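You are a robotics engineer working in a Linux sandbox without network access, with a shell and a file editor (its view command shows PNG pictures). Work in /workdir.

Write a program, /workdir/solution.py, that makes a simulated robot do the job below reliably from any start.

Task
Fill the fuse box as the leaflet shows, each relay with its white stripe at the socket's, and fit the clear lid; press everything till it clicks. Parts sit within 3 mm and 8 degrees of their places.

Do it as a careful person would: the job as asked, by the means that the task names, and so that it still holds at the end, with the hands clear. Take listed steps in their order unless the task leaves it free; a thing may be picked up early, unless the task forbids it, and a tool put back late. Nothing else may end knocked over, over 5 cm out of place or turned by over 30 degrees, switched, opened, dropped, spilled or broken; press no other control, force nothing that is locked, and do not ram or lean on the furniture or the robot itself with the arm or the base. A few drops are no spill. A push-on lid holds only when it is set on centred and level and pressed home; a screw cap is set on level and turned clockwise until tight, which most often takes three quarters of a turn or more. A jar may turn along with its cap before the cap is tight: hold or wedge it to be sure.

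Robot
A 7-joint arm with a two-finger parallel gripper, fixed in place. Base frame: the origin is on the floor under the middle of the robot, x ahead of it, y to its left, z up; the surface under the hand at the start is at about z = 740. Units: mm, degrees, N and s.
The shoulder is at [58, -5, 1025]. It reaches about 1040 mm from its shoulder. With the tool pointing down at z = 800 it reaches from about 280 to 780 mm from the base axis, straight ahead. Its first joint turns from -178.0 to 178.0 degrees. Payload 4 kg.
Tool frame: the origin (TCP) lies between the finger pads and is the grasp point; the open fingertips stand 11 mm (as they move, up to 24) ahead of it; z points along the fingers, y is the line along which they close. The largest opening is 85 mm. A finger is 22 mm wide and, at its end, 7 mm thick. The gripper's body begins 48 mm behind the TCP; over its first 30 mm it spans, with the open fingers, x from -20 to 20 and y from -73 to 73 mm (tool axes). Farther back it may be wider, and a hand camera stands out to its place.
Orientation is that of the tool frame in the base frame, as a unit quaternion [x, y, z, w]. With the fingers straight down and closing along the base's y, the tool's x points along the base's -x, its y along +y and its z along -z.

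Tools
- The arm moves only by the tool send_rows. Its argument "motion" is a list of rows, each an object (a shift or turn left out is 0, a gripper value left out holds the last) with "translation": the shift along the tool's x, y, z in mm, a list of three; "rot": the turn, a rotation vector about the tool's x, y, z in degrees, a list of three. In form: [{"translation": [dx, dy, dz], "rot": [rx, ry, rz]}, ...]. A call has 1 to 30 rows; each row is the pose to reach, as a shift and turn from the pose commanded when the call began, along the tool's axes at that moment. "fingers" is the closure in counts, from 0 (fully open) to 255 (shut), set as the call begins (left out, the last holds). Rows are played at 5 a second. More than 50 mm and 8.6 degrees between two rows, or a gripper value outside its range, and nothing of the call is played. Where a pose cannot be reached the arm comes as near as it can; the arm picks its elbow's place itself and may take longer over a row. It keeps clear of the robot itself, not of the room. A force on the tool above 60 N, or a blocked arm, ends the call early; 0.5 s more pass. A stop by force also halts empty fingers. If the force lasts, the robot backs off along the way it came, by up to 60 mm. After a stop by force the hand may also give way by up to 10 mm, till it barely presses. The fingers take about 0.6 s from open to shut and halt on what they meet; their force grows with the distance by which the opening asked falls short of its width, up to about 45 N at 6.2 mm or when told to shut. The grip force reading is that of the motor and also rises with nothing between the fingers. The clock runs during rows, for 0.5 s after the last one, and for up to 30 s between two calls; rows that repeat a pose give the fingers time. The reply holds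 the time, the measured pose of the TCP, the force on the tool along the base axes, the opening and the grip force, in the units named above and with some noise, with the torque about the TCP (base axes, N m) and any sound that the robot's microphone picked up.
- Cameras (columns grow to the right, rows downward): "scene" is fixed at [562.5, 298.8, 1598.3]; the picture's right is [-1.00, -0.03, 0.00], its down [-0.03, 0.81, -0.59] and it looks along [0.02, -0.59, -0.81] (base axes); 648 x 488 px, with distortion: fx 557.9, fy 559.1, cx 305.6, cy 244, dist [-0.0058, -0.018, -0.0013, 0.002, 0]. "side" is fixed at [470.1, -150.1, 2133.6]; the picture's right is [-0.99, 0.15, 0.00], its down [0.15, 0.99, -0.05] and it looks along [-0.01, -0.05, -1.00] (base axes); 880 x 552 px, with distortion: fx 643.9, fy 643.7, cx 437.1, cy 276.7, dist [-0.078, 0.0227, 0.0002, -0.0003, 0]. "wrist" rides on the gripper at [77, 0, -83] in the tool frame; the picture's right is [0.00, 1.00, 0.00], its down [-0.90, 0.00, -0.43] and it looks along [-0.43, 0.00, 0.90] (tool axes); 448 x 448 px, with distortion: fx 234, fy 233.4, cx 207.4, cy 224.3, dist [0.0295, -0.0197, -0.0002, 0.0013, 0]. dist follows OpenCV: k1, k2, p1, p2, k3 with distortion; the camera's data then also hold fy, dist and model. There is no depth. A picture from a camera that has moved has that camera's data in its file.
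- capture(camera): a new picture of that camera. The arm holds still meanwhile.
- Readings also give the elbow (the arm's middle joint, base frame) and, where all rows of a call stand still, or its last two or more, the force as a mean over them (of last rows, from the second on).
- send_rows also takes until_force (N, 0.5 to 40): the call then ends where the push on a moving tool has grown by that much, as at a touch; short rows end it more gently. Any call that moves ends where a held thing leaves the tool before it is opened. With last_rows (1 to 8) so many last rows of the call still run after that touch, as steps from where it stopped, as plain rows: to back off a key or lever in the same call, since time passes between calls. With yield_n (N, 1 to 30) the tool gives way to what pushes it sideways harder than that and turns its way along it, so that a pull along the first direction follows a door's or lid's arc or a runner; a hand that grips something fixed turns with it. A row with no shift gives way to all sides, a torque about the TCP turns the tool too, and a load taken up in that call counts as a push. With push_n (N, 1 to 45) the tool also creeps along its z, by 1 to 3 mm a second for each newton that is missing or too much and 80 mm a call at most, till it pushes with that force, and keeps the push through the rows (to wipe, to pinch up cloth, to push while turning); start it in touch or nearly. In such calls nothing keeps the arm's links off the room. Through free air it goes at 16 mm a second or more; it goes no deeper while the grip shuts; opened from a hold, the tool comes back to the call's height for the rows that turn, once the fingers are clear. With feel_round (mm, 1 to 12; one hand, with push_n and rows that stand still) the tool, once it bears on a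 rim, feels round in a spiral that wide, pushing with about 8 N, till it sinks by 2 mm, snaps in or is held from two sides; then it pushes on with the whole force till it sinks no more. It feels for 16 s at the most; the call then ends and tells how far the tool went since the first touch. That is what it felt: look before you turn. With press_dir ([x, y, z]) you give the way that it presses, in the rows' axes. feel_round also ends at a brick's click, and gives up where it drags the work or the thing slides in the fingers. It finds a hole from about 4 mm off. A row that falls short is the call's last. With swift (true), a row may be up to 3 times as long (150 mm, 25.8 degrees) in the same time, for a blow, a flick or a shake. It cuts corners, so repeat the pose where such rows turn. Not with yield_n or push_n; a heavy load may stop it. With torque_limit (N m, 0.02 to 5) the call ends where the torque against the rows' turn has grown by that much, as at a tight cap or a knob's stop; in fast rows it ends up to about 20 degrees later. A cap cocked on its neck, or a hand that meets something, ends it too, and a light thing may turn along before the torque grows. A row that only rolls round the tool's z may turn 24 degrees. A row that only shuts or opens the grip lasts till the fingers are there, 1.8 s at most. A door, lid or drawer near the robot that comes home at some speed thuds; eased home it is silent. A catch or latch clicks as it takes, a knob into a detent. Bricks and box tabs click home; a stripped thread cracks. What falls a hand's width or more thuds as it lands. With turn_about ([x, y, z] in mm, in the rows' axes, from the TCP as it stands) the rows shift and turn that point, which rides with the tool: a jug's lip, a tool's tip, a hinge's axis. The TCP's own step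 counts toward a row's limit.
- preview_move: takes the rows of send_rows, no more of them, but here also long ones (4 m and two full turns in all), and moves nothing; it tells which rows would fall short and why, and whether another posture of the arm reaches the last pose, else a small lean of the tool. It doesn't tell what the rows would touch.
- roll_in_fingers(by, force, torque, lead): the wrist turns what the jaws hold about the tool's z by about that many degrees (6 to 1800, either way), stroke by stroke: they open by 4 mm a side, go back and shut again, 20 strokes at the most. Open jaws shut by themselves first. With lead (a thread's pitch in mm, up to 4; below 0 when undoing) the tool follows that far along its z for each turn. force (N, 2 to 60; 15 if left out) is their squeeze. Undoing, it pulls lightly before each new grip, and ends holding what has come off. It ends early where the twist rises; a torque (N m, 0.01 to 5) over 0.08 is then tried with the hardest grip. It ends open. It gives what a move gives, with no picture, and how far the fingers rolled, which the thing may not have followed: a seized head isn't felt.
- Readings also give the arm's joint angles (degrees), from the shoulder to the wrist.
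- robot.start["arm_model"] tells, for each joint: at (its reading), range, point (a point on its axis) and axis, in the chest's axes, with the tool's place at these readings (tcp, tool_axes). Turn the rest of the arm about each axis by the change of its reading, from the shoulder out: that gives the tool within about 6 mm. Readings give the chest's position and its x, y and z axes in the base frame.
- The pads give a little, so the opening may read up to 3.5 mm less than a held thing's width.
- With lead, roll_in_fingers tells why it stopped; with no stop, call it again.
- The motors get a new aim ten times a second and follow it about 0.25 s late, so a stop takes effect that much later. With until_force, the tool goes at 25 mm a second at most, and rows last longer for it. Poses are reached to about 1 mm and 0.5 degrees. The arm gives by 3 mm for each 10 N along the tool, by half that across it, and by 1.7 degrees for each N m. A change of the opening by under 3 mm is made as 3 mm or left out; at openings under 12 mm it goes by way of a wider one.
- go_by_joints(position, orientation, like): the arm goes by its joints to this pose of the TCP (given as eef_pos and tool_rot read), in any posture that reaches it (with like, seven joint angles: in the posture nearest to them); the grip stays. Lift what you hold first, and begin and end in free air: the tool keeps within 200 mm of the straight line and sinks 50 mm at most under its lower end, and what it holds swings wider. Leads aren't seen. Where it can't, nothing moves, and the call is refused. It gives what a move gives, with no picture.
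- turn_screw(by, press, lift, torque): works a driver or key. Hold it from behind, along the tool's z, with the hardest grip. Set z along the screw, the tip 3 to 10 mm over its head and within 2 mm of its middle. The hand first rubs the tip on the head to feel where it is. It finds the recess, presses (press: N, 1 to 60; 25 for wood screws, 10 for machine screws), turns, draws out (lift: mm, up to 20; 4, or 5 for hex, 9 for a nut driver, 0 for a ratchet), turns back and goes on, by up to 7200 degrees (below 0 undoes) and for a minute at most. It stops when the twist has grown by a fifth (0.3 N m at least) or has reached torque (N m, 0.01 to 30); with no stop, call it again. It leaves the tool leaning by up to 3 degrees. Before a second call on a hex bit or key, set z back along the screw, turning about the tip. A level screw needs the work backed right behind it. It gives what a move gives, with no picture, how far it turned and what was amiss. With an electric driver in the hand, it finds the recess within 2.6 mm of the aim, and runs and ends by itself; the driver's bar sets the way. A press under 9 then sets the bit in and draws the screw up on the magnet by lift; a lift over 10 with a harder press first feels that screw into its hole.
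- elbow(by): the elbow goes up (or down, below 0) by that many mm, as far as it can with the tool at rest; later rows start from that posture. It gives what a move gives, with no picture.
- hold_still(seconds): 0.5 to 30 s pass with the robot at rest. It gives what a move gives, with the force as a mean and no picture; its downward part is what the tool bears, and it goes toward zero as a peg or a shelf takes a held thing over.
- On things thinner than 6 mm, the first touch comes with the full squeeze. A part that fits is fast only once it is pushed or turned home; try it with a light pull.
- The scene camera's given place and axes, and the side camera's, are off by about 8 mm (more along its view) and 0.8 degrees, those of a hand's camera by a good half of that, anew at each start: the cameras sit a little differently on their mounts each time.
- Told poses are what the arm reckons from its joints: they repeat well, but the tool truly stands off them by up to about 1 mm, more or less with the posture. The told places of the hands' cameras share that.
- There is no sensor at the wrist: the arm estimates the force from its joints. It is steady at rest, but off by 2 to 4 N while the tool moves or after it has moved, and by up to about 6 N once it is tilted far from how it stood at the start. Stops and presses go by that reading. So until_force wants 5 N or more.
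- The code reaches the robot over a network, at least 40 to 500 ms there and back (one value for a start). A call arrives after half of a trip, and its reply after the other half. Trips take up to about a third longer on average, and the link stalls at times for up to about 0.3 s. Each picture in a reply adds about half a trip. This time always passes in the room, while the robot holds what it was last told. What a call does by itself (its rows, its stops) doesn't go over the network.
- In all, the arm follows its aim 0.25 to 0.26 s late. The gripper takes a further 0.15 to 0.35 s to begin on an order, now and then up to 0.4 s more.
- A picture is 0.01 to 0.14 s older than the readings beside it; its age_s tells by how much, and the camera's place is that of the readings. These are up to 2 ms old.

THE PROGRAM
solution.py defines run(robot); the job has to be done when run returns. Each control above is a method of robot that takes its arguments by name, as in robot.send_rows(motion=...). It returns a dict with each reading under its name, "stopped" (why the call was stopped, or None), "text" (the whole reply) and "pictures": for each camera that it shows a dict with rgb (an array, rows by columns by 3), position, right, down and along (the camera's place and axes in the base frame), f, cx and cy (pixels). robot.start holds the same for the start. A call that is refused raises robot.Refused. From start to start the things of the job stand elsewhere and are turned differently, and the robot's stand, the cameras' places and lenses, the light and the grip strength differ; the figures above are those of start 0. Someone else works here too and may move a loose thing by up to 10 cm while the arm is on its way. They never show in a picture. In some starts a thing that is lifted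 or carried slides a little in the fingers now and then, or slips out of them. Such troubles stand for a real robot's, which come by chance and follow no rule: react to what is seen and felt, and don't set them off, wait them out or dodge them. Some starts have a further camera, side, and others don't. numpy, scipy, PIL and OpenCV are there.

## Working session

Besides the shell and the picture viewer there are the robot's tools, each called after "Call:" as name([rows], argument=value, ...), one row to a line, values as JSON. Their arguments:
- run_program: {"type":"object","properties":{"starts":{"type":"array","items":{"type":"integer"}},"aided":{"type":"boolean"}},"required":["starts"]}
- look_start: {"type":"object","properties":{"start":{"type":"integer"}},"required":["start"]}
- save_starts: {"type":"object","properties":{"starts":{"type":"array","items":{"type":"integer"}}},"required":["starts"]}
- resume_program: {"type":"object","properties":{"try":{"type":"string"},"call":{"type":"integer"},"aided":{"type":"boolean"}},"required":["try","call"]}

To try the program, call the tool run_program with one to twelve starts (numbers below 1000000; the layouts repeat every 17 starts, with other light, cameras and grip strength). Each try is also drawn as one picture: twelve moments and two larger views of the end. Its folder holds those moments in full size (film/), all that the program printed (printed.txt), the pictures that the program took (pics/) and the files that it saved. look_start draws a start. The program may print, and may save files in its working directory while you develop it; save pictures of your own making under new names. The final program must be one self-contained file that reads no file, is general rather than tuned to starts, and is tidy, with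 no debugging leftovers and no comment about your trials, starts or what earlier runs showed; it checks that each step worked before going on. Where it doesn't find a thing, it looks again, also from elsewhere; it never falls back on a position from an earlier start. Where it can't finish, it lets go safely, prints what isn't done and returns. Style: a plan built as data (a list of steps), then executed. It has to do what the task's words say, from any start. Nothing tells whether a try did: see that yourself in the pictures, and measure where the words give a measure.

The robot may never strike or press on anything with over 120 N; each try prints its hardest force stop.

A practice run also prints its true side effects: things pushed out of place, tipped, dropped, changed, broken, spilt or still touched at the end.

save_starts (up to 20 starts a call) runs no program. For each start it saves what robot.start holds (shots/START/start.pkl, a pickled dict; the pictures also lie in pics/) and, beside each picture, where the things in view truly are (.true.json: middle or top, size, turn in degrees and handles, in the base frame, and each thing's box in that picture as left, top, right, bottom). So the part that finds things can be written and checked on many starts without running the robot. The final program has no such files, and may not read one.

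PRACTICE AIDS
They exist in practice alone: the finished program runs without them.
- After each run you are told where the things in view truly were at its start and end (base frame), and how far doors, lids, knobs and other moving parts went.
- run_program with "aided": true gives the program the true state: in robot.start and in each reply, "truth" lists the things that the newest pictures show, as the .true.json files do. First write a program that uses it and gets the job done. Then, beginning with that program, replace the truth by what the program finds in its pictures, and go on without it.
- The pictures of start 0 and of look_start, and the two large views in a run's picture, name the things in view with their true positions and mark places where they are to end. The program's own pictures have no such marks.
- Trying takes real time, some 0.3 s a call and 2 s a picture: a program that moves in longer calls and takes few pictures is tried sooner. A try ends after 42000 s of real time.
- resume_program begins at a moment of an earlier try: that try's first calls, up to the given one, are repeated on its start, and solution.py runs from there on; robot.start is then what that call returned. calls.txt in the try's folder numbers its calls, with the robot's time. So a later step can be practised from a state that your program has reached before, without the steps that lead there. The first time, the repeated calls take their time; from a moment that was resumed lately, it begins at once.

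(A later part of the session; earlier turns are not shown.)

```bash
cd /workdir; wc -l src/*; cat src/a_geometry.py src/b_arm.py
```

```text
  162 src/a_geometry.py
  311 src/b_arm.py
  182 src/c_pictures.py
  237 src/d_things.py
  357 src/e_bench.py
  180 src/f_planner.py
  309 src/g_job.py
 1738 total
import contextlib
import copy
import itertools
import math
from dataclasses import dataclass
from functools import partial

import cv2
import numpy as np
from scipy.spatial.transform import Rotation

# ---------------------------------------------------------------- geometry

X, Y, Z = np.eye(3)
CORNERS = np.array(list(itertools.product((-1.0, 1.0), repeat=3)))


def frame(rotation=None, place=(0, 0, 0)):
    result = np.eye(4)
    if rotation is not None:
        result[:3, :3] = rotation
    result[:3, 3] = place
    return result


def shift(x=0.0, y=0.0, z=0.0):
    return frame(None, (x, y, z))


def turn(axis, degrees):
    return frame(Rotation.from_rotvec(np.asarray(axis, float) * math.radians(degrees)).as_matrix())


def nudge(values):
    """Frames from rows of three shifts (mm) and a rotation vector (degrees)."""
    values = np.asarray(values, float)
    rows = values.reshape(-1, 6)
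    result = np.tile(np.eye(4), (len(rows), 1, 1))
    result[:, :3, :3], result[:, :3, 3] = Rotation.from_rotvec(rows[:, 3:], degrees=True).as_matrix(), rows[:, :3]
    return result.reshape(values.shape[:-1] + (4, 4))


def inverse(pose):
    return frame(pose[:3, :3].T, -pose[:3, :3].T @ pose[:3, 3])


def apply(pose, points):
    return np.asarray(points, float) @ pose[:3, :3].T + pose[:3, 3]


def raised(poses, by):
    return shift(z=by) @ poses


def unit(vectors):
    return vectors / np.maximum(np.linalg.norm(vectors, axis=-1, keepdims=True), 1e-9)


def rotation_vector(pose):
    return Rotation.from_matrix(pose[:3, :3]).as_rotvec(degrees=True)


def apart(a, b):
    """Distance and angle between two poses."""
    step = inverse(a) @ b
    return np.linalg.norm(step[:3, 3]), np.linalg.norm(rotation_vector(step))


def between(a, b, share):
    step = inverse(a) @ b
    return a @ nudge(np.r_[step[:3, 3], rotation_vector(step)] * share)


def angle(a, b):
    return math.degrees(math.acos(np.clip(unit(a) @ unit(b), -1, 1)))


def swung(pose, axis, onto):
    """The pose, turned on the spot by the shortest way so that the axis comes to lie along onto."""
    return frame(turn(unit(np.cross(axis, onto)), angle(axis, onto))[:3, :3] @ pose[:3, :3], pose[:3, 3])


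def heading(vector):
    return math.degrees(math.atan2(vector[1], vector[0]))


class Solids:
    """A set of cuboids, each a frame and three half sizes."""

    def __init__(self, frames=(), halves=()):
        self.frames = np.array(frames, float).reshape(-1, 4, 4)
        self.halves = np.array(halves, float).reshape(-1, 3)

    @classmethod
    def spans(cls, *spans):
        """From rows (x0, x1, y0, y1, z0, z1)."""
        spans = np.array(spans, float).reshape(-1, 3, 2)
        return cls([frame(None, s.mean(1)) for s in spans], np.abs(spans[..., 1] - spans[..., 0]) / 2)

    def __len__(self):
        return len(self.halves)

    def __add__(self, other):
        return Solids(np.concatenate([self.frames, other.frames]), np.concatenate([self.halves, other.halves]))

    def __getitem__(self, index):
        return Solids(self.frames[index], self.halves[index])

    def at(self, pose):
        return Solids(pose @ self.frames, self.halves)

    def grown(self, margin):
        return Solids(self.frames, self.halves + margin)

    def corners(self):
        local = CORNERS * self.halves[:, None]
        return np.einsum("nij,nkj->nki", self.frames[:, :3, :3], local) + self.frames[:, None, :3, 3]

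    def depths(self, eye, rays):
        """How far along each ray (n, 3) from the eye each cuboid is met; inf for a miss."""
        origin = np.einsum("mji,mj->mi", self.frames[:, :3, :3], eye - self.frames[:, :3, 3])
        along = np.einsum("mji,nj->nmi", self.frames[:, :3, :3], rays)
        along = np.where(np.abs(along) < 1e-9, 1e-9, along)
        a, b = (-self.halves - origin) / along, (self.halves - origin) / along
        near, far = np.minimum(a, b).max(-1), np.maximum(a, b).min(-1)
        return np.where((near <= far) & (near > 0), near, np.inf)

    def hide(self, eye, points):
        """Which points these cuboids hide from the eye."""
        if not len(self):
            return np.zeros(len(points), bool)
        return self.depths(eye, points - eye).min(1) < 1

    def reach(self, points):
        """The points in each cuboid's frame, and their distances from it."""
        local = np.tensordot(points, self.frames[:, :3, :3], (-1, 1))
        local -= np.einsum("oji,oj->oi", self.frames[:, :3, :3], self.frames[:, :3, 3])
        return local, np.linalg.norm(np.maximum(np.abs(local) - self.halves, 0), axis=-1)

    def gap(self, other, poses=None, enough=40.0):
        """The least clearance to the other set (below 0: overlap), for each pose of this one."""
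        poses = np.eye(4)[None] if poses is None else np.asarray(poses).reshape(-1, 4, 4)
        result = np.full(len(poses), enough)
        if not len(self) or not len(poses):
            return result
        mine, radii = poses[:, None] @ self.frames, np.linalg.norm(self.halves, axis=1)
        centres = mine[..., :3, 3]
        middle = centres.mean((0, 1))
        other = other[other.reach(middle)[1] < (np.linalg.norm(centres - middle, axis=-1) + radii).max() + enough]
        offset, distance = other.reach(centres)
        p, h, o = np.nonzero(distance - radii[:, None] < enough)
        if len(p):
            t, a, b = offset[p, h, o], self.halves[h], other.halves[o]
            axes = np.einsum("nji,njk->nki", other.frames[o, :3, :3], mine[p, h, :3, :3])
            crossed = np.cross(axes[:, :, None], np.eye(3)[None, None]).reshape(-1, 9, 3)
            lines = unit(np.concatenate([axes, np.broadcast_to(np.eye(3), axes.shape), crossed], 1))
            gaps = (np.abs(np.einsum("nli,ni->nl", lines, t)) - np.einsum("nli,ni->nl", np.abs(lines), b)
                    - np.einsum("nlk,nk->nl", np.abs(lines @ axes.transpose(0, 2, 1)), a))
            gaps[np.linalg.norm(lines, axis=-1) < 0.5] = -np.inf
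            np.minimum.at(result, p, gaps.max(1))
        return result


# ---------------------------------------------------------------- the arm

TABLE_LEVEL = 740.0
DOWN = turn(Y, 180)
CAMERA = frame([[0, -0.9028, -0.43], [1, 0, 0], [0, -0.43, 0.9028]], (77, 0, -83))
FULL_OPENING = 85.0
FINGER_HALF_WIDTH = 11.0
TOUCH_FORCE = 6.0
FELL_SHORT = "the arm fell short"


class Trouble(Exception):
    """Something did not go as planned; the message says what."""


def tip_depth(opening):
    """How far the fingertips stand ahead of the TCP."""
    return math.sqrt(57.15 ** 2 - (opening / 2 - 5.4) ** 2) - 33.0


def fingertips(opening, down_to=None):
    """The two pads and their backs; with down_to, the room that they sweep as they close to that opening."""
    inner = opening if down_to is None else down_to
    tip, half = max(tip_depth(opening), tip_depth(inner)), FINGER_HALF_WIDTH
    return Solids.spans(*[span for s in (-1, 1) for span in (
        (-half, half, s * inner / 2, s * (opening / 2 + 7), tip - 38, tip),
        (-8, 8, s * (inner / 2 + 7), s * (opening / 2 + 13.5), tip - 38, tip - 4.5))])


def knuckles(opening):
    tip, side = tip_depth(opening), opening / 2
    return Solids.spans(*[span for s in (-1, 1) for span in (
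        (-12, 12, s * (side + 2), s * (side + 15), tip - 38, tip - 18),
        (-20, 20, s * side, s * (side + 32), tip - 75, tip - 36))])


PALM = Solids.spans((-21, 21, -80, 80, -85, -44), (-21, 38, -80, 80, -85, -62))
HAND_BODY = Solids.spans(
    (-23, 23, -75, 75, -115, -46),
    (-41, 41, -41, 41, -145, -62),
    (-62, -35, -23, 23, -138, -82),
    (35, 110, -22, 22, -122, -68),
    (35, 94, -54, 54, -185, -135),
    (-50, 50, -50, 50, -360, -140))


def hand(opening):
    return fingertips(opening) + knuckles(opening) + HAND_BODY


class Kinematics:
    """The arm as a ball shoulder, an elbow and a ball wrist."""

    SWIVELS = np.arange(-50.0, 51.0, 10.0)

    def __init__(self, start):
        model = start["arm_model"]
        points = np.array(model["point"])
        self.shoulder = np.r_[points[0, :2], points[1, 2]] + start["chest position"]
        self.upper = np.linalg.norm(points[3] - points[1])
        self.fore = np.linalg.norm(points[5] - points[3])
        self.tool = np.linalg.norm(model["tcp"] - points[5])
        self.low, self.high = np.array(model["range"]).T
        self.low[3] = 12.0

    def pose(self, q):
        return (frame(None, self.shoulder) @ turn(Z, q[0]) @ turn(Y, q[1]) @ shift(z=self.upper)
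                @ turn(Z, -q[2]) @ turn(Y, q[3]) @ shift(z=self.fore)
                @ turn(Z, -q[4]) @ turn(Y, q[5]) @ turn(Z, 180 - q[6]) @ shift(z=self.tool))

    def joints(self, poses):
        """Joint angles (pose, swivel of the elbow, joint) and each solution's room to the limits."""
        poses = np.asarray(poses).reshape(-1, 4, 4)
        wrist = poses[:, :3, 3] - self.tool * poses[:, :3, 2] - self.shoulder
        reach = np.linalg.norm(wrist, axis=1, keepdims=True)
        line = wrist / reach
        foot = (self.upper ** 2 - self.fore ** 2 + reach ** 2) / (2 * reach)
        height = np.sqrt(np.maximum(self.upper ** 2 - foot ** 2, 1e-3))
        up = unit(Z - line[:, 2:] * line)
        swivel = np.radians(self.SWIVELS)[:, None]
        out = np.cos(swivel) * up[:, None] + np.sin(swivel) * np.cross(line, up)[:, None]
        elbow = (foot * line)[:, None] + height[:, None] * out
        upper, fore = unit(elbow), unit(wrist[:, None] - elbow)
        hinge = np.cross(out, line[:, None])
        rest = np.stack([np.cross(hinge, fore), hinge, fore], -2) @ (poses[:, None, :3, :3] * (-1, -1, 1))
        q = np.degrees(np.stack([
            np.arctan2(upper[..., 1], upper[..., 0]),
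            np.arccos(np.clip(upper[..., 2], -1, 1)),
            -np.arctan2(hinge[..., 2], -np.cross(hinge, upper)[..., 2]),
            np.arccos(np.clip((upper * fore).sum(-1), -1, 1)),
            -np.arctan2(rest[..., 1, 2], rest[..., 0, 2]),
            np.arccos(np.clip(rest[..., 2, 2], -1, 1)),
            -np.arctan2(rest[..., 2, 1], -rest[..., 2, 0])], -1))
        room = np.minimum(q - self.low, self.high - q).min(-1)
        return q, np.where(reach < self.upper + self.fore, room, -90.0)

    def strain(self, poses):
        """Per pose and swivel: 0 for an easy posture, growing towards the limits, inf beyond them.

        The wrist must stay bent wherever the arm puts its elbow, or it may turn over.
        """
        q, room = self.joints(poses)
        likely = q[:, np.abs(self.SWIVELS) <= 30]
        bend = (likely[..., 5] * (np.abs(likely[..., 4]) < 125)).min(1, keepdims=True)
        cost = (self.SWIVELS / 25) ** 2 + (np.maximum(25 - room, 0) / 10) ** 2 + (np.maximum(35 - bend, 0) / 10) ** 2
        return q, np.where((room > 4) & (bend > 12), cost, np.inf)

    def ease(self, *stages):
        """The strain of the best posture that serves all stages; each stage lists one pose per candidate."""
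        solved = [self.strain(poses) for poses in stages]
        cost = np.max([c for _, c in solved], 0)
        for (a, _), (b, _) in zip(solved, solved[1:]):
            cost[np.abs(a - b).max(-1) > 70] = np.inf
        return cost.min(1)

    def posture(self, *poses):
        """Joint angles at the first pose from which the following ones are best reached, or None."""
        q, cost = self.strain(poses)
        cost = cost.max(0)
        cost[np.abs(q - q[0]).max((0, 2)) > 70] = np.inf
        return q[0, cost.argmin()] if np.isfinite(cost.min()) else None

    def serves(self, joints, *poses):
        """Whether these joint angles are a posture for the first pose from which the others can be reached."""
        q, room = self.joints(poses)
        misfit = np.maximum(np.abs(q[0] - joints)[:, 3:].max(-1), np.abs(q[0, :, 1] - abs(joints[1])))
        return misfit.min() < 25 and (room[1:, misfit.argmin()] > 2).all()

    def aloft(self, place):
        """An easy pose, high above the table, on the way from the shoulder to the place."""
        return (frame(None, (*self.shoulder[:2], TABLE_LEVEL + 340)) @ turn(Z, heading(place - self.shoulder))
                @ shift(x=460) @ turn(Z, 180) @ DOWN)


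class Arm:
    """Moves and grips, and keeps the newest readings."""

    def __init__(self, robot):
        self.robot = robot
        self.kinematics = Kinematics(robot.start)
        self.state = robot.start
        self.asked_opening = FULL_OPENING
        self.clicks = 0

    @property
    def pose(self):
        return frame(Rotation.from_quat(self.state["tool_rot"]).as_matrix(), self.state["eef_pos"])

    @property
    def opening(self):
        return self.state["opening"]

    @property
    def joints(self):
        return np.array(self.state["joint angles"])

    def send(self, steps, **options):
        """Plays steps given in the tool's frame, in one call."""
        motion = [{"translation": step[:3, 3].tolist(), "rot": rotation_vector(step).tolist()} for step in steps]
        try:
            self.state = self.robot.send_rows(motion=motion, **options)
        except self.robot.Refused as refusal:
            raise Trouble(f"a move was refused: {refusal}") from None
        self.clicks += any(word in str(self.state.get("heard")) for word in ("snap", "click"))
        return self.state["stopped"]

    def follow(self, path, step=45.0, swing=8.0, rest=1, **options):
        """Goes through the poses on straight lines; returns why it was stopped, or None."""
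        rows, here = [], self.pose
        for pose in path:
            distance, degrees = apart(here, pose)
            count = max(1, math.ceil(max(distance / step, degrees / swing)))
            rows += [between(here, pose, k / count) for k in range(1, count + 1)]
            here = pose
        rows += [here] * rest
        origin = self.pose
        for first in range(0, len(rows), 30):
            part = rows[first:first + 30]
            stopped = self.send([inverse(origin) @ row for row in part], **options)
            origin = part[-1]
            if stopped:
                return stopped
            distance, degrees = apart(self.pose, origin)
            if distance > 15 or degrees > 5:
                return FELL_SHORT
        return None

    def move(self, goal):
        stopped = self.follow([goal])
        if stopped == FELL_SHORT:
            stopped = self.follow([goal])
        if stopped:
            raise Trouble(stopped)

    def lower(self, goal, step):
        """Creeps towards the goal, step mm a row; returns whether it met something."""
        stopped = self.follow([goal], step, rest=0, until_force=TOUCH_FORCE)
        if stopped and "force" not in stopped:
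            raise Trouble(stopped)
        return bool(stopped)

    def feel_for_hole(self):
        """Bears lightly on a rim and feels round until the held thing sinks, then lets up."""
        for options in ({"push_n": 12, "feel_round": 4}, {"push_n": 2}):
            self.send([np.eye(4)] * 3, press_dir=(-self.pose[2, :3]).tolist(), **options)

    def press(self, force):
        """Bears straight down until the push has grown to that force, and lets up.

        The arm yields at its shoulder, so only an aim that swings about the shoulder pushes with no side force.
        """
        def swing(angles, **options):
            pivot = frame(None, self.kinematics.shoulder)
            axis = unit(np.cross(Z, self.pose[:3, 3] - pivot[:3, 3]))
            return self.send([inverse(self.pose) @ pivot @ turn(axis, a) @ inverse(pivot) @ self.pose for a in angles],
                             **options)

        at_rest = self.state["wrist_force"][2]
        if force > 40 and swing([0.4, 0.8, 1.2, 1.2]):
            return
        missing = force + at_rest - self.state["wrist_force"][2]
        swing(0.16 * np.arange(1, 31), until_force=float(np.clip(missing, 5, 40)))

    def settle(self, goal, within=0.25):
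        """Works off what is left of the way to the goal."""
        for _ in range(3):
            distance, degrees = apart(self.pose, goal)
            if distance <= within and degrees <= 2 * within:
                return
            self.follow([goal])

    def grip(self, opening):
        opening = min(opening, FULL_OPENING)
        if opening != self.asked_opening:
            self.asked_opening = opening
            self.send([np.eye(4)] * 2, fingers=round(255 * (1 - opening / FULL_OPENING)))

    def raise_elbow(self):
        if abs(self.joints[2]) > 30:
            with contextlib.suppress(self.robot.Refused):
                self.state = self.robot.elbow(by=300)

    def unwind(self):
        """Rises well clear of the bench, and there goes by the joints into an easy posture, the wrist first."""
        easy = self.kinematics.aloft(self.pose[:3, 3])
        if self.pose[2, 3] < easy[2, 3] - 50:
            self.go([raised(self.pose, 50)])
            self.go([frame(self.pose[:3, :3], easy[:3, 3])])
        stops = [np.r_[self.joints[:5], bend, self.joints[6]] for bend in (-10, 10, 35) if self.joints[5] < bend]
        for joints in stops + [self.kinematics.posture(easy)]:
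            pose = self.kinematics.pose(joints)
            with contextlib.suppress(self.robot.Refused):
                self.state = self.robot.go_by_joints(position=pose[:3, 3].tolist(), like=joints.tolist(),
                                                     orientation=Rotation.from_matrix(pose[:3, :3]).as_quat().tolist())

    def route(self, goal, joints, moving, obstacles, margin):
        """Poses along a way, straight in the joints or by raised points, that keeps the margin; or None."""
        start = self.pose

        def over(pose, by):
            for inward in (0, 40, 80, 120):
                back = unit((self.kinematics.shoulder - pose[:3, 3]) * (1, 1, 0)) * inward
                higher = frame(None, back + (0, 0, by)) @ pose
                q = self.kinematics.posture(higher)
                if q is not None:
                    return [(higher, q)]
            return []

        def leg(a, b):
            count = max(2, math.ceil(np.abs(b[1] - a[1]).max() / 4), math.ceil(apart(a[0], b[0])[0] / 15))
            ends = [inverse(self.kinematics.pose(q)) @ pose for pose, q in (a, b)]
            return [self.kinematics.pose(a[1] + (b[1] - a[1]) * s) @ between(*ends, s)
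                    for s in np.linspace(0, 1, count + 1)[1:]]

        least = min(margin, *(moving.gap(obstacles, [start, goal]) - 1))
        for first, last in ((0, 0), (50, 0), (0, 50), (50, 50), (110, 50), (50, 110), (110, 110), (180, 180)):
            stops = ([(start, self.joints)] + (over(start, first) if first else [])
                     + (over(goal, last) if last else []) + [(goal, joints)])
            path = [pose for a, b in zip(stops, stops[1:]) for pose in leg(a, b)]
            if moving.gap(obstacles, path).min() >= least:
                return path
        return None

    def go(self, path):
        """Follows a path through free air, leaving out poses that lie close; returns whether it got to the end."""
        rows, here = [], self.pose
        for pose, after in zip(path, path[1:] + [None]):
            distance, degrees = (np.inf, np.inf) if after is None else apart(here, after)
            if distance > 36 or degrees > 8:
                rows.append(pose)
                here = pose
        stopped = self.follow(rows)
        if stopped not in (None, FELL_SHORT):
            raise Trouble(stopped)
        return not stopped

    def travel(self, goal, obstacles, load=Solids(), then=(), margin=20.0):
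        """Goes to the goal through free air, in a posture that also serves the poses that follow."""
        joints = self.kinematics.posture(goal, *then)
        if joints is None:
            raise Trouble("a pose is out of reach")
        for attempt in range(4):
            if attempt > 1 or self.joints[5] < 0:
                self.unwind()
            self.raise_elbow()
            path = self.route(goal, joints, hand(self.opening) + load, obstacles, margin)
            if path and self.go(path) and (attempt > 1 or self.kinematics.serves(self.joints, goal, *then)):
                self.settle(goal, 1.5)
                return
        raise Trouble("the arm finds no way to a pose")
```

```bash
cd /workdir; cat src/c_pictures.py src/d_things.py
```

```text
# ---------------------------------------------------------------- pictures

# Each paint's tint, as log(red / green) and log(blue / green), less that of the board.
TINTS = {"red": (0.95, 0.03), "pink": (0.26, 0.29), "blue": (-0.56, 0.58), "green": (-0.85, -0.34),
         "yellow": (0.0, -1.0), "orange": (0.45, -0.65), "grey": (-0.10, 0.18), "brass": (0.08, -0.6)}


def sample(image, pixels):
    """Interpolated values of an image at pixels (..., 2)."""
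    flat = pixels.reshape(-1, 2).astype(np.float32)
    padded = np.resize(flat, (len(flat) // 1024 + 1, 1024, 2))
    values = cv2.remap(image, padded, None, cv2.INTER_LINEAR, borderMode=cv2.BORDER_REPLICATE)
    return values.reshape(-1, *image.shape[2:])[:len(flat)].reshape(pixels.shape[:-1] + image.shape[2:])


def ramp(values, low, high):
    return np.clip((values - low) / (high - low), 0, 1)


def tint(rgb):
    logs = np.log(rgb + 8)
    return logs[..., ::2] - logs[..., 1:2]


class View:
    """One picture and the camera that took it."""

    def __init__(self, picture, board_tint=None):
        self.rgb = np.asarray(picture["rgb"], np.float32)
        self.focal = np.array([picture["f"], picture.get("fy", picture["f"])])
        self.centre = np.array([picture["cx"], picture["cy"]])
        self.dist = np.array(picture.get("dist", np.zeros(5)), float)
        axes = np.column_stack([picture["right"], picture["down"], picture["along"]])
        self.pose = frame(Rotation.from_matrix(axes).as_matrix(), picture["position"])
        self.board_tint = board_tint
        self.clear = np.zeros(self.rgb.shape[:2], np.float32)
        self.clear[3:-3, 3:-3] = 1
        self.paints = {}

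    @property
    def eye(self):
        return self.pose[:3, 3]

    def pixels(self, points):
        """Where points, given in the camera's frame, lie in the picture."""
        depth = np.maximum(points[..., 2], 1.0)
        x, y = np.clip(points[..., 0] / depth, -1.3, 1.3), np.clip(points[..., 1] / depth, -1.3, 1.3)
        k1, k2, p1, p2, k3 = self.dist
        r = x * x + y * y
        gain = 1 + r * (k1 + r * (k2 + r * k3))
        return np.stack([x * gain + 2 * p1 * x * y + p2 * (r + 2 * x * x),
                         y * gain + 2 * p2 * x * y + p1 * (r + 2 * y * y)], -1) * self.focal + self.centre

    def project(self, points):
        return self.pixels(apply(inverse(self.pose), points))

    def on_level(self, pixels, height):
        """The points at that height that the pixels show."""
        ideal = cv2.undistortPoints((np.reshape(pixels, (-1, 1, 2)) - self.centre) / self.focal, np.eye(3), self.dist)
        rays = np.column_stack([ideal[:, 0], np.ones(len(ideal))]) @ self.pose[:3, :3].T
        return self.eye + rays * (height - self.eye[2]) / np.minimum(rays[:, 2:], -1e-3)

    def shows(self, points):
        return sample(self.clear, self.project(points)) > 0.99

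    def cover(self, solids):
        """Marks the pixels that these cuboids take up as not to be used."""
        for corners in solids.at(inverse(self.pose)).corners():
            if corners[:, 2].max() > 0:
                outline = cv2.convexHull(np.round(self.pixels(corners)).astype(np.int32))
                cv2.fillConvexPoly(self.clear, outline, 0.0)

    def without(self, solids):
        view = copy.copy(self)
        view.clear = self.clear.copy()
        view.cover(solids)
        return view

    def within(self, solids):
        view = copy.copy(self)
        view.clear = self.clear - self.without(solids).clear
        return view

    def lighter_than(self, solids):
        """The same view, in which nothing that is as dark as these cuboids counts as grey."""
        view, light = copy.copy(self), cv2.GaussianBlur(self.rgb.mean(-1), (0, 0), 0.7) + 8
        dark = light[self.within(solids).clear > 0]
        if len(dark):
            view.paints = {"grey": self.paint("grey") * ramp(light / np.percentile(dark, 40), 1.4, 1.8).astype(np.float32)}
        return view

    def relative_tint(self, rgb, colour):
        """As a complex number: 0 for the board's tint and 1 for that of the paint."""
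        return (tint(rgb) - self.board_tint) @ (1, 1j) / complex(*TINTS[colour])

    def paint(self, colour):
        """For each pixel, from 0 to 1, how much it looks like that paint."""
        if colour not in self.paints:
            ratio = self.relative_tint(cv2.GaussianBlur(self.rgb, (0, 0), 0.7), colour)
            likeness = ramp(ratio.real, 0.3, 0.6) * ramp(np.abs(np.angle(ratio, deg=True)), 28, 18)
            if colour == "grey":
                likeness *= ramp(ratio.real, 2.2, 1.8)
            self.paints[colour] = likeness.astype(np.float32)
        return self.paints[colour]

    def printed(self, colour):
        """The same for that paint together with the white labels and print on it."""
        if (colour, "printed") not in self.paints:
            either = np.maximum(self.paint(colour), self.paint("grey"))
            self.paints[colour, "printed"] = cv2.morphologyEx(either, cv2.MORPH_CLOSE, np.ones((5, 5), np.uint8))
        return self.paints[colour, "printed"]

    def find_edges(self, shape, seen, reach, colour=None, hiders=Solids()):
        """Looks across the edges of the shape, at the pose seen in the camera's frame, for the true ones.

        With a colour it looks only for the outline of that paint.
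        """
        points, lines = apply(seen, shape.edge_points), shape.edge_lines @ seen[:3, :3].T
        pixels = self.pixels(points)
        along = self.pixels(points + lines) - pixels
        solids = shape.solids.at(seen)
        usable = (sample(self.clear, pixels) > 0.99) & (np.hypot(*along.T) > 0.15)
        usable &= ~(solids.grown(-0.15) + hiders.at(seen)).hide(np.zeros(3), points)
        aside = unit(np.cross(lines, points)) * 0.3
        left, right = (solids.hide(np.zeros(3), 2 * (points + k * aside)) for k in (-1, 1))
        index = np.flatnonzero(usable & (left != right) if colour else usable)
        pixels, along = pixels[index], unit(along[index])
        across = along[:, ::-1] * (1, -1) * np.where(right[index], 1, -1)[:, None]
        steps = np.arange(-reach - 1, reach + 1.01, 0.25)
        line = pixels[:, None] + steps[:, None] * across[:, None]
        image = self.paint(colour) if colour else self.rgb
        profile = np.mean([sample(image, line + k * along[:, None]) for k in (-1.0, 0.0, 1.0)], 0)
        change = profile[:, 6:] - profile[:, :-6]
        slope = 150 * np.maximum(change, 0) if colour else np.linalg.norm(change, axis=-1)
        peak = (slope[:, 1:-1] >= slope[:, 2:]) & (slope[:, 1:-1] >= slope[:, :-2])
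        merit = peak * slope[:, 1:-1] * np.exp(-(steps[4:-4] / reach) ** 2) * (sample(self.clear, line[:, 4:-4]) > 0.99)
        row, best = np.arange(len(index)), merit.argmax(1)
        before, strength, after = (slope[row, best + k] for k in range(3))
        offset = steps[4:-4][best] + 0.125 * (after - before) / np.maximum(2 * strength - before - after, 1e-3)
        weight = (merit[row, best] > 0) * strength ** 2 / (strength ** 2 + 25 ** 2)
        return index, pixels + np.clip(offset, -reach, reach)[:, None] * across, across, weight


class Shape:
    """Cuboids and flat marks, with points along their edges."""

    def __init__(self, spans, marks=(), spacing=2.0):
        self.solids = Solids.spans(*spans)
        points, lines = [], []
        for span in np.array([*spans, *marks], float).reshape(-1, 3, 2):
            for axis, (low, high) in enumerate(span):
                count = round((high - low) / spacing)
                stations = [sorted({*limits}) for limits in span]
                stations[axis] = low + (np.arange(count) + 0.5) * (high - low) / max(count, 1)
                points += list(itertools.product(*stations))
                lines += [np.eye(3)[axis]] * (len(points) - len(lines))
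        self.edge_points, self.edge_lines = np.array(points), np.array(lines)


def fit_edges(shape, views, relate, spread, passes, hiders=Solids()):
    """Fits values x so that the shape, at the poses relate(x) in the cameras' frames, meets the pictures' edges.

    A pass is a reach in pixels and a colour or None. Returns x and the share of the edges that is borne out.
    """
    x, prior = np.zeros(len(spread)), np.diag(1 / np.square(spread))
    for reach, colour in passes:
        found = [view.find_edges(shape, seen, reach, colour, hiders) for view, seen in zip(views, relate(x))]
        weight = np.concatenate([match[3] for match in found])

        def misses(values):
            return np.concatenate([((view.pixels(apply(seen, shape.edge_points[index])) - pixels) * across).sum(1)
                                   for view, seen, (index, pixels, across, _) in zip(views, relate(values), found)])

        miss = misses(x)
        slopes = np.column_stack([(misses(x + 0.01 * step) - miss) / 0.01 for step in np.eye(len(x))])
        for _ in range(4):
            trust = weight / (1 + (miss / (0.3 * reach)) ** 2)
            step = np.linalg.solve(slopes.T * trust @ slopes + prior, slopes.T @ (trust * miss) + prior @ x)
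            x, miss = x - step, miss - slopes @ step
    return x, (weight * np.exp(-miss ** 2)).sum() / max(len(weight), 20)


# ---------------------------------------------------------------- the things of the job

# The box's frame lies under its middle on the board; x runs along the rows and y from the fuses to the relays.
RELAY_SOCKETS = [(x, 27) for x in (-57, -19, 19, 57)]
FUSE_SOCKETS = [(x, -26) for x in range(-66, 67, 22)]
BOX = Shape([(-102, 102, -64, 64, 0.5, 8), (-85, 85, -52, 52, 8, 25), (-81.5, 81.5, -48.5, 48.5, 25, 31)]
            + [(x - 17.1, x + 17.1, y - 17.1, y + 17.1, 31, 56) for x, y in RELAY_SOCKETS]
            + [(x - 9.8, x + 9.8, y - 8.8, y + 8.8, 31, 41.5) for x, y in FUSE_SOCKETS],
            marks=[mark for x, y in RELAY_SOCKETS for mark in (
                (x - 11.1, x + 11.1, y - 17.3, y - 15.3, 56, 56), (x - 11.1, x + 11.1, y - 17.3, y - 17.3, 46.5, 56))],
            spacing=3.0)
BOARD_THICKNESS = 9.0
BOARD = Solids.spans((-355, 355, -160, 130, -100, 0))
GROUND = BOARD + Solids.spans((-900, 900, -450, 400, -100, -BOARD_THICKNESS))
LEAFLET = Solids.spans((-240, 220, 148, 400, 0, 100), (-240, 220, 190, 400, 0, 200), (-240, 220, 240, 400, 0, 270))
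FENCE = Solids.spans((-900, 900, 340, 500, 0, 900), (590, 900, -900, 900, 0, 900))
WORK_AREA = np.array([(-520, -330), (520, 138)])

QUARTER_TURNS = [frame(matrix.round()) for matrix in Rotation.create_group("O").as_matrix()]


def face_points(xs, ys, zs):
    return np.array(list(itertools.product(xs, ys, zs)), float)


def facing(view, pose, points, normal):
    """How squarely the view sees these points of a face of the part; 0 for those that are hidden."""
    cosine = unit(apply(inverse(pose), view.eye) - points.mean(0)) @ normal
    return max(cosine - 0.12, 0) * view.shows(apply(pose, points))


def fuse_marks(colour, views, pose):
    """How well the pictures show the label on the end where this pose has it, and none on the other."""
    if colour == "grey":
        return pose[2, 2]
    score, dividing = 0.0, 0.62 if colour == "pink" else 0.32
    for view, side in itertools.product(views, (-1, 1)):
        label = face_points((-3, 0, 3), (-2.5, 0, 2.5), [12 * side])
        depth = view.relative_tint(sample(view.rgb, view.project(apply(pose, label))).mean(0), colour).real
        score += side * facing(view, pose, label, side * Z).mean() * np.clip((dividing - depth) / 0.25, -1, 1)
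    return score


def relay_marks(colour, views, pose):
    """How well the pictures show the stripe and the pins where this pose has them."""
    along = range(-8, 9, 4)
    faces = ((Z, face_points(along, [-11.4], [12.5]), face_points(range(-11, 12, 2), range(-11, 12, 2), [12.5])),
             (-Y, face_points(along, [-14], [9.5]), face_points(range(-11, 12, 2), [-14], range(-10, 11, 2))))
    pins = np.array([(x, y, z) for x, y in ((-8.5, 0), (8.5, 0), (0, 8.5), (0, -8)) for z in (-15, -18, -21)], float)
    score = 0.0
    for view in views:
        for normal, stripe, face in faces:
            light, usual = (np.log(sample(view.rgb, view.project(apply(pose, points))).min(-1) + 8)
                            for points in (stripe, face))
            white = ramp(light - np.median(usual), 0.1, 0.4)
            score += (facing(view, pose, stripe, normal) * (white - 0.3)).mean()
        pixels = view.project(apply(pose, pins))
        shown = ~RELAY.solids.hide(apply(inverse(pose), view.eye), pins) * sample(view.clear, pixels)
        own = sample(view.paint(colour), pixels)
        if pose[2, 2] < -0.7:
            score += 2 * (shown * (0.7 - own)).mean()
        else:
            own *= colour != "grey"
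            score += 2 * (shown * (sample(view.paint("brass"), pixels) * (1 - own) - 0.2 - 0.3 * own)).mean()
    return score


class Kind(Shape):
    """A kind of loose part. Its frame lies in the middle of its body, the first cuboid, with z to its top.

    It is home with its frame at the height seat, at any of the given turns about z; way_in higher it would rest on
    the socket's rim, at the shorts higher the socket holds it, and hover higher it is clear of all in the box. A grip
    is a cuboid, the axis across which it is taken and an extra cost. read_marks tells its sides apart.
    """

    def __init__(self, name, spans, seat, way_in, shorts, hover, turns, grips, spacing, marks=(), pins=(),
                 read_marks=None):
        super().__init__(spans, marks, spacing)
        self.name, self.turns, self.grips, self.read_marks = name, turns, grips, read_marks
        self.seat, self.way_in, self.shorts, self.hover, self.top = seat, way_in, shorts, hover, spans[-1][-1]
        self.plain = Shape(spans, spacing=spacing)
        self.whole = Solids.spans(*spans, *pins)
        self.half = self.solids.halves[0]
        points, normals, areas = [], [], []
        for axis, side in itertools.product(range(3), (-1, 1)):
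            counts = np.maximum(np.round(self.half / spacing), 1).astype(int)
            stations = [(np.arange(n) + 0.5) / n * 2 * h - h for n, h in zip(counts, self.half)]
            stations[axis] = [side * self.half[axis]]
            face = list(face_points(*stations))
            points += face
            normals += [side * np.eye(3)[axis]] * len(face)
            areas += [4 * self.half.prod() / self.half[axis] / len(face)] * len(face)
        self.skin, self.normals, self.areas = np.array(points), np.array(normals), np.array(areas)


FUSE_BODY = (-7, 7, -6, 6, -12, 12)
RELAY_BODY = (-14, 14, -14, 14, -12.5, 12.5)
LID_HANDLE = (-24, 24, -7, 7, 24.2, 39.8)
FUSE = Kind("fuse", [FUSE_BODY], seat=44.0, way_in=10.0, shorts=(0, 5.5), hover=34.0, turns=(0, 180), spacing=1.6,
            grips=[(FUSE_BODY, axis, 0) for axis in range(3)],
            marks=[(-5.75, 5.75, -4.85, 4.85, 12, 12)], read_marks=fuse_marks)
RELAY = Kind("relay", [RELAY_BODY], seat=56.3, way_in=12.0, shorts=(0, 5.5, 8), hover=36.0, turns=(0,), spacing=2.4,
             grips=[(RELAY_BODY, 0, 0), (RELAY_BODY, 1, 0), ((-10, 10, -10, 10, -23.5, 12.5), 2, 8)],
             marks=[(-11, 11, -14, -8.8, 12.5, 12.5), (-11, 11, -14, -14, 6.3, 12.5)],
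             pins=[(-9.5, 9.5, -11.5, 9.5, -23.5, -12.5)], read_marks=relay_marks)
LID = Kind("lid", [(-85, 85, -52, 52, -24.2, 24.2), LID_HANDLE], seat=50.0, way_in=6.0, shorts=(0,),
           hover=52.0, turns=(0, 180), spacing=6.0, grips=[(LID_HANDLE, 1, 0), (LID_HANDLE, 0, 1)])
KINDS = {"red": [FUSE], "pink": [FUSE], "green": [FUSE], "yellow": [FUSE], "blue": [RELAY, FUSE],
         "orange": [RELAY], "grey": [LID, RELAY, FUSE]}


@dataclass(eq=False)
class Part:
    kind: Kind
    colour: str
    pose: np.ndarray
    fitted: bool = False
    earlier_poses: tuple = ()

    def __str__(self):
        return "lid" if self.kind is LID else f"{self.colour} {self.kind.name}"

    @property
    def place(self):
        return self.pose[:3, 3]

    @property
    def solids(self):
        return self.kind.whole.at(self.pose)


def solids_of(parts):
    return sum((part.solids for part in parts), Solids())


def coverage(kind, colour, views, poses):
    """For each pose, how many pixels under the part show its paint less those that do not, and how many could.

    Faces that look sideways take on the table's tint, so there a missing paint counts for little.
    """
    poses = np.reshape(poses, (-1, 4, 4))
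    strict = 0.15 + 0.85 * ramp(poses[:, 2, :3] @ kind.normals.T, 0.2, 0.7)
    score, most = np.zeros(len(poses)), np.zeros(len(poses))
    for view in views:
        seen = inverse(view.pose) @ poses
        points = kind.skin @ seen[:, :3, :3].transpose(0, 2, 1) + seen[:, None, :3, 3]
        square = -(kind.normals @ seen[:, :3, :3].transpose(0, 2, 1) * points).sum(-1)
        pixels = view.pixels(points)
        area = np.maximum(square, 0) * kind.areas * view.focal.prod() / np.maximum(points[..., 2], 30) ** 3
        area *= sample(view.clear, pixels)
        painted, printed = sample(view.paint(colour), pixels), sample(view.printed(colour), pixels)
        score += (area * (0.3 * painted + 0.7 * printed - strict * (1 - printed))).sum(1)
        most += (area * np.maximum(strict, printed)).sum(1)
    return score, np.maximum(most, 1)


def likeness(part, views):
    """From -1 to 1: how much the pictures look like the part at its pose; 0 where they do not show the place."""
    score, most = coverage(part.kind, part.colour, views, part.pose)
    return score[0] / (most[0] + 20)


def search(kind, colour, views, poses, spread):
    """Improves the poses by trial, in ever finer steps; returns the few best."""
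    chance, poses = np.random.default_rng(0), np.array(poses)
    for scale in 0.75 ** np.arange(9):
        steps = chance.normal(size=(len(poses), max(400 // len(poses), 6), 6)) * spread * scale
        steps[:, 0] = 0
        steps = nudge(steps)
        tries = steps @ poses[:, None]
        tries[..., :3, 3] = poses[:, None, :3, 3] + steps[..., :3, 3]
        scores = coverage(kind, colour, views, tries)[0].reshape(len(poses), -1)
        order = np.argsort(-scores.max(1))[:max(len(poses) * 2 // 3, 6)]
        poses = tries[order, scores.argmax(1)[order]]
    return poses


def sharpen(shape, views, pose, spread=(3, 3, 3, 8, 8, 8), reaches=(3, 2, 1.5), axes=np.eye(4), hiders=Solids()):
    """Moves and turns the shape, along the given axes, until its edges meet those in the pictures."""
    centre = frame(axes[:3, :3], pose[:3, 3])
    attitude = inverse(centre) @ pose
    x, support = fit_edges(shape, views, lambda x: [inverse(v.pose) @ centre @ nudge(x) @ attitude for v in views],
                           spread, [(reach, None) for reach in reaches], hiders.at(inverse(pose)))
    return centre @ nudge(x) @ attitude, support


def borne_out(part, view):
    """Whether the picture shows the part at its pose, give or take a little."""
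    pose, support = sharpen(part.kind, [view], part.pose, (1, 1, 0.5, 0.5, 0.5, 2), (3, 2, 1.5))
    return apart(pose, part.pose)[0] < 3 and support + 0.25 * likeness(part, [view]) > 0.35


def fit_part(kind, views, pose, ground):
    """The better of a free fit and one that rests flat on the ground, if there is any, with its support."""
    free, support = sharpen(kind, views, pose)
    if ground is None:
        return free, support
    gap = kind.whole.gap(ground, free)[0]
    fits = [(free, support - 0.05 - 0.2 * ramp(gap, 2, 8) - 0.6 * ramp(-gap, 2, 10))]
    axis = pose[:3, np.abs(pose[2, :3]).argmax()]
    axis = axis * np.sign(axis[2])
    flat = swung(pose, axis, Z)
    level = flat[2, 3] + 100 - ground.depths(flat[:3, 3] + 100 * Z, -Z[None]).min()
    drop = kind.whole.at(flat).corners()[..., 2].min() - level
    if angle(axis, Z) < 20 and abs(drop) < 8:
        fits.append(sharpen(kind, views, raised(flat, -drop), (3, 3, 0.4, 0.01, 0.01, 6), (4, 3, 2, 1.5)))
    return max(fits, key=lambda fit: fit[1])


def lookalikes(kind, colour, views, pose):
    """The ways to turn the part that leave its outline nearly the same; of those that only the marks tell, the best."""
    groups = {}
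    for quarter in QUARTER_TURNS:
        sizes = np.abs(quarter[:3, :3]) @ kind.half
        if np.abs(sizes - kind.half).max() <= 2:
            groups.setdefault((*sizes, *quarter[:3, 2]), []).append(pose @ quarter)
    return [max(group, key=lambda option: kind.read_marks(colour, views, option)) for group in groups.values()]


def locate(kind, colour, views, place, ground):
    """Finds a part near the place; returns it and the share of its edges that is borne out."""
    if kind is LID:
        starts = [frame(None, place) @ turn(Z, yaw) for yaw in range(0, 180, 10)]
        fits = [sharpen(kind, views, pose, (8, 8, 5, 3, 3, 5), (7, 5, 3, 2))
                for pose in search(kind, colour, views, starts, (15, 15, 5, 1, 1, 6))]
        pose, support = fit_part(kind, views, max(fits, key=lambda fit: fit[1])[0], ground)
        return Part(kind, colour, pose), support
    starts = [frame(None, place) @ turn(Z, yaw) @ attitude
              for attitude in (np.eye(4), turn(X, 90), turn(Y, 90)) for yaw in range(0, 180, 15)]
    fits = [sharpen(kind.plain, views, pose, reaches=(reach, 3, 2, 1.5))
            for pose, reach in zip(search(kind, colour, views, starts, (5, 5, 5, 10, 10, 12)), (3, 7) * 3)]
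    rough = max(fits, key=lambda fit: fit[1])[0]
    fits = [fit_part(kind, views, pose, ground) for pose in lookalikes(kind, colour, views, rough)]
    pose, support = max(fits, key=lambda fit: kind.read_marks(colour, views, fit[0]) + 5 * fit[1])
    return Part(kind, colour, pose), support
```

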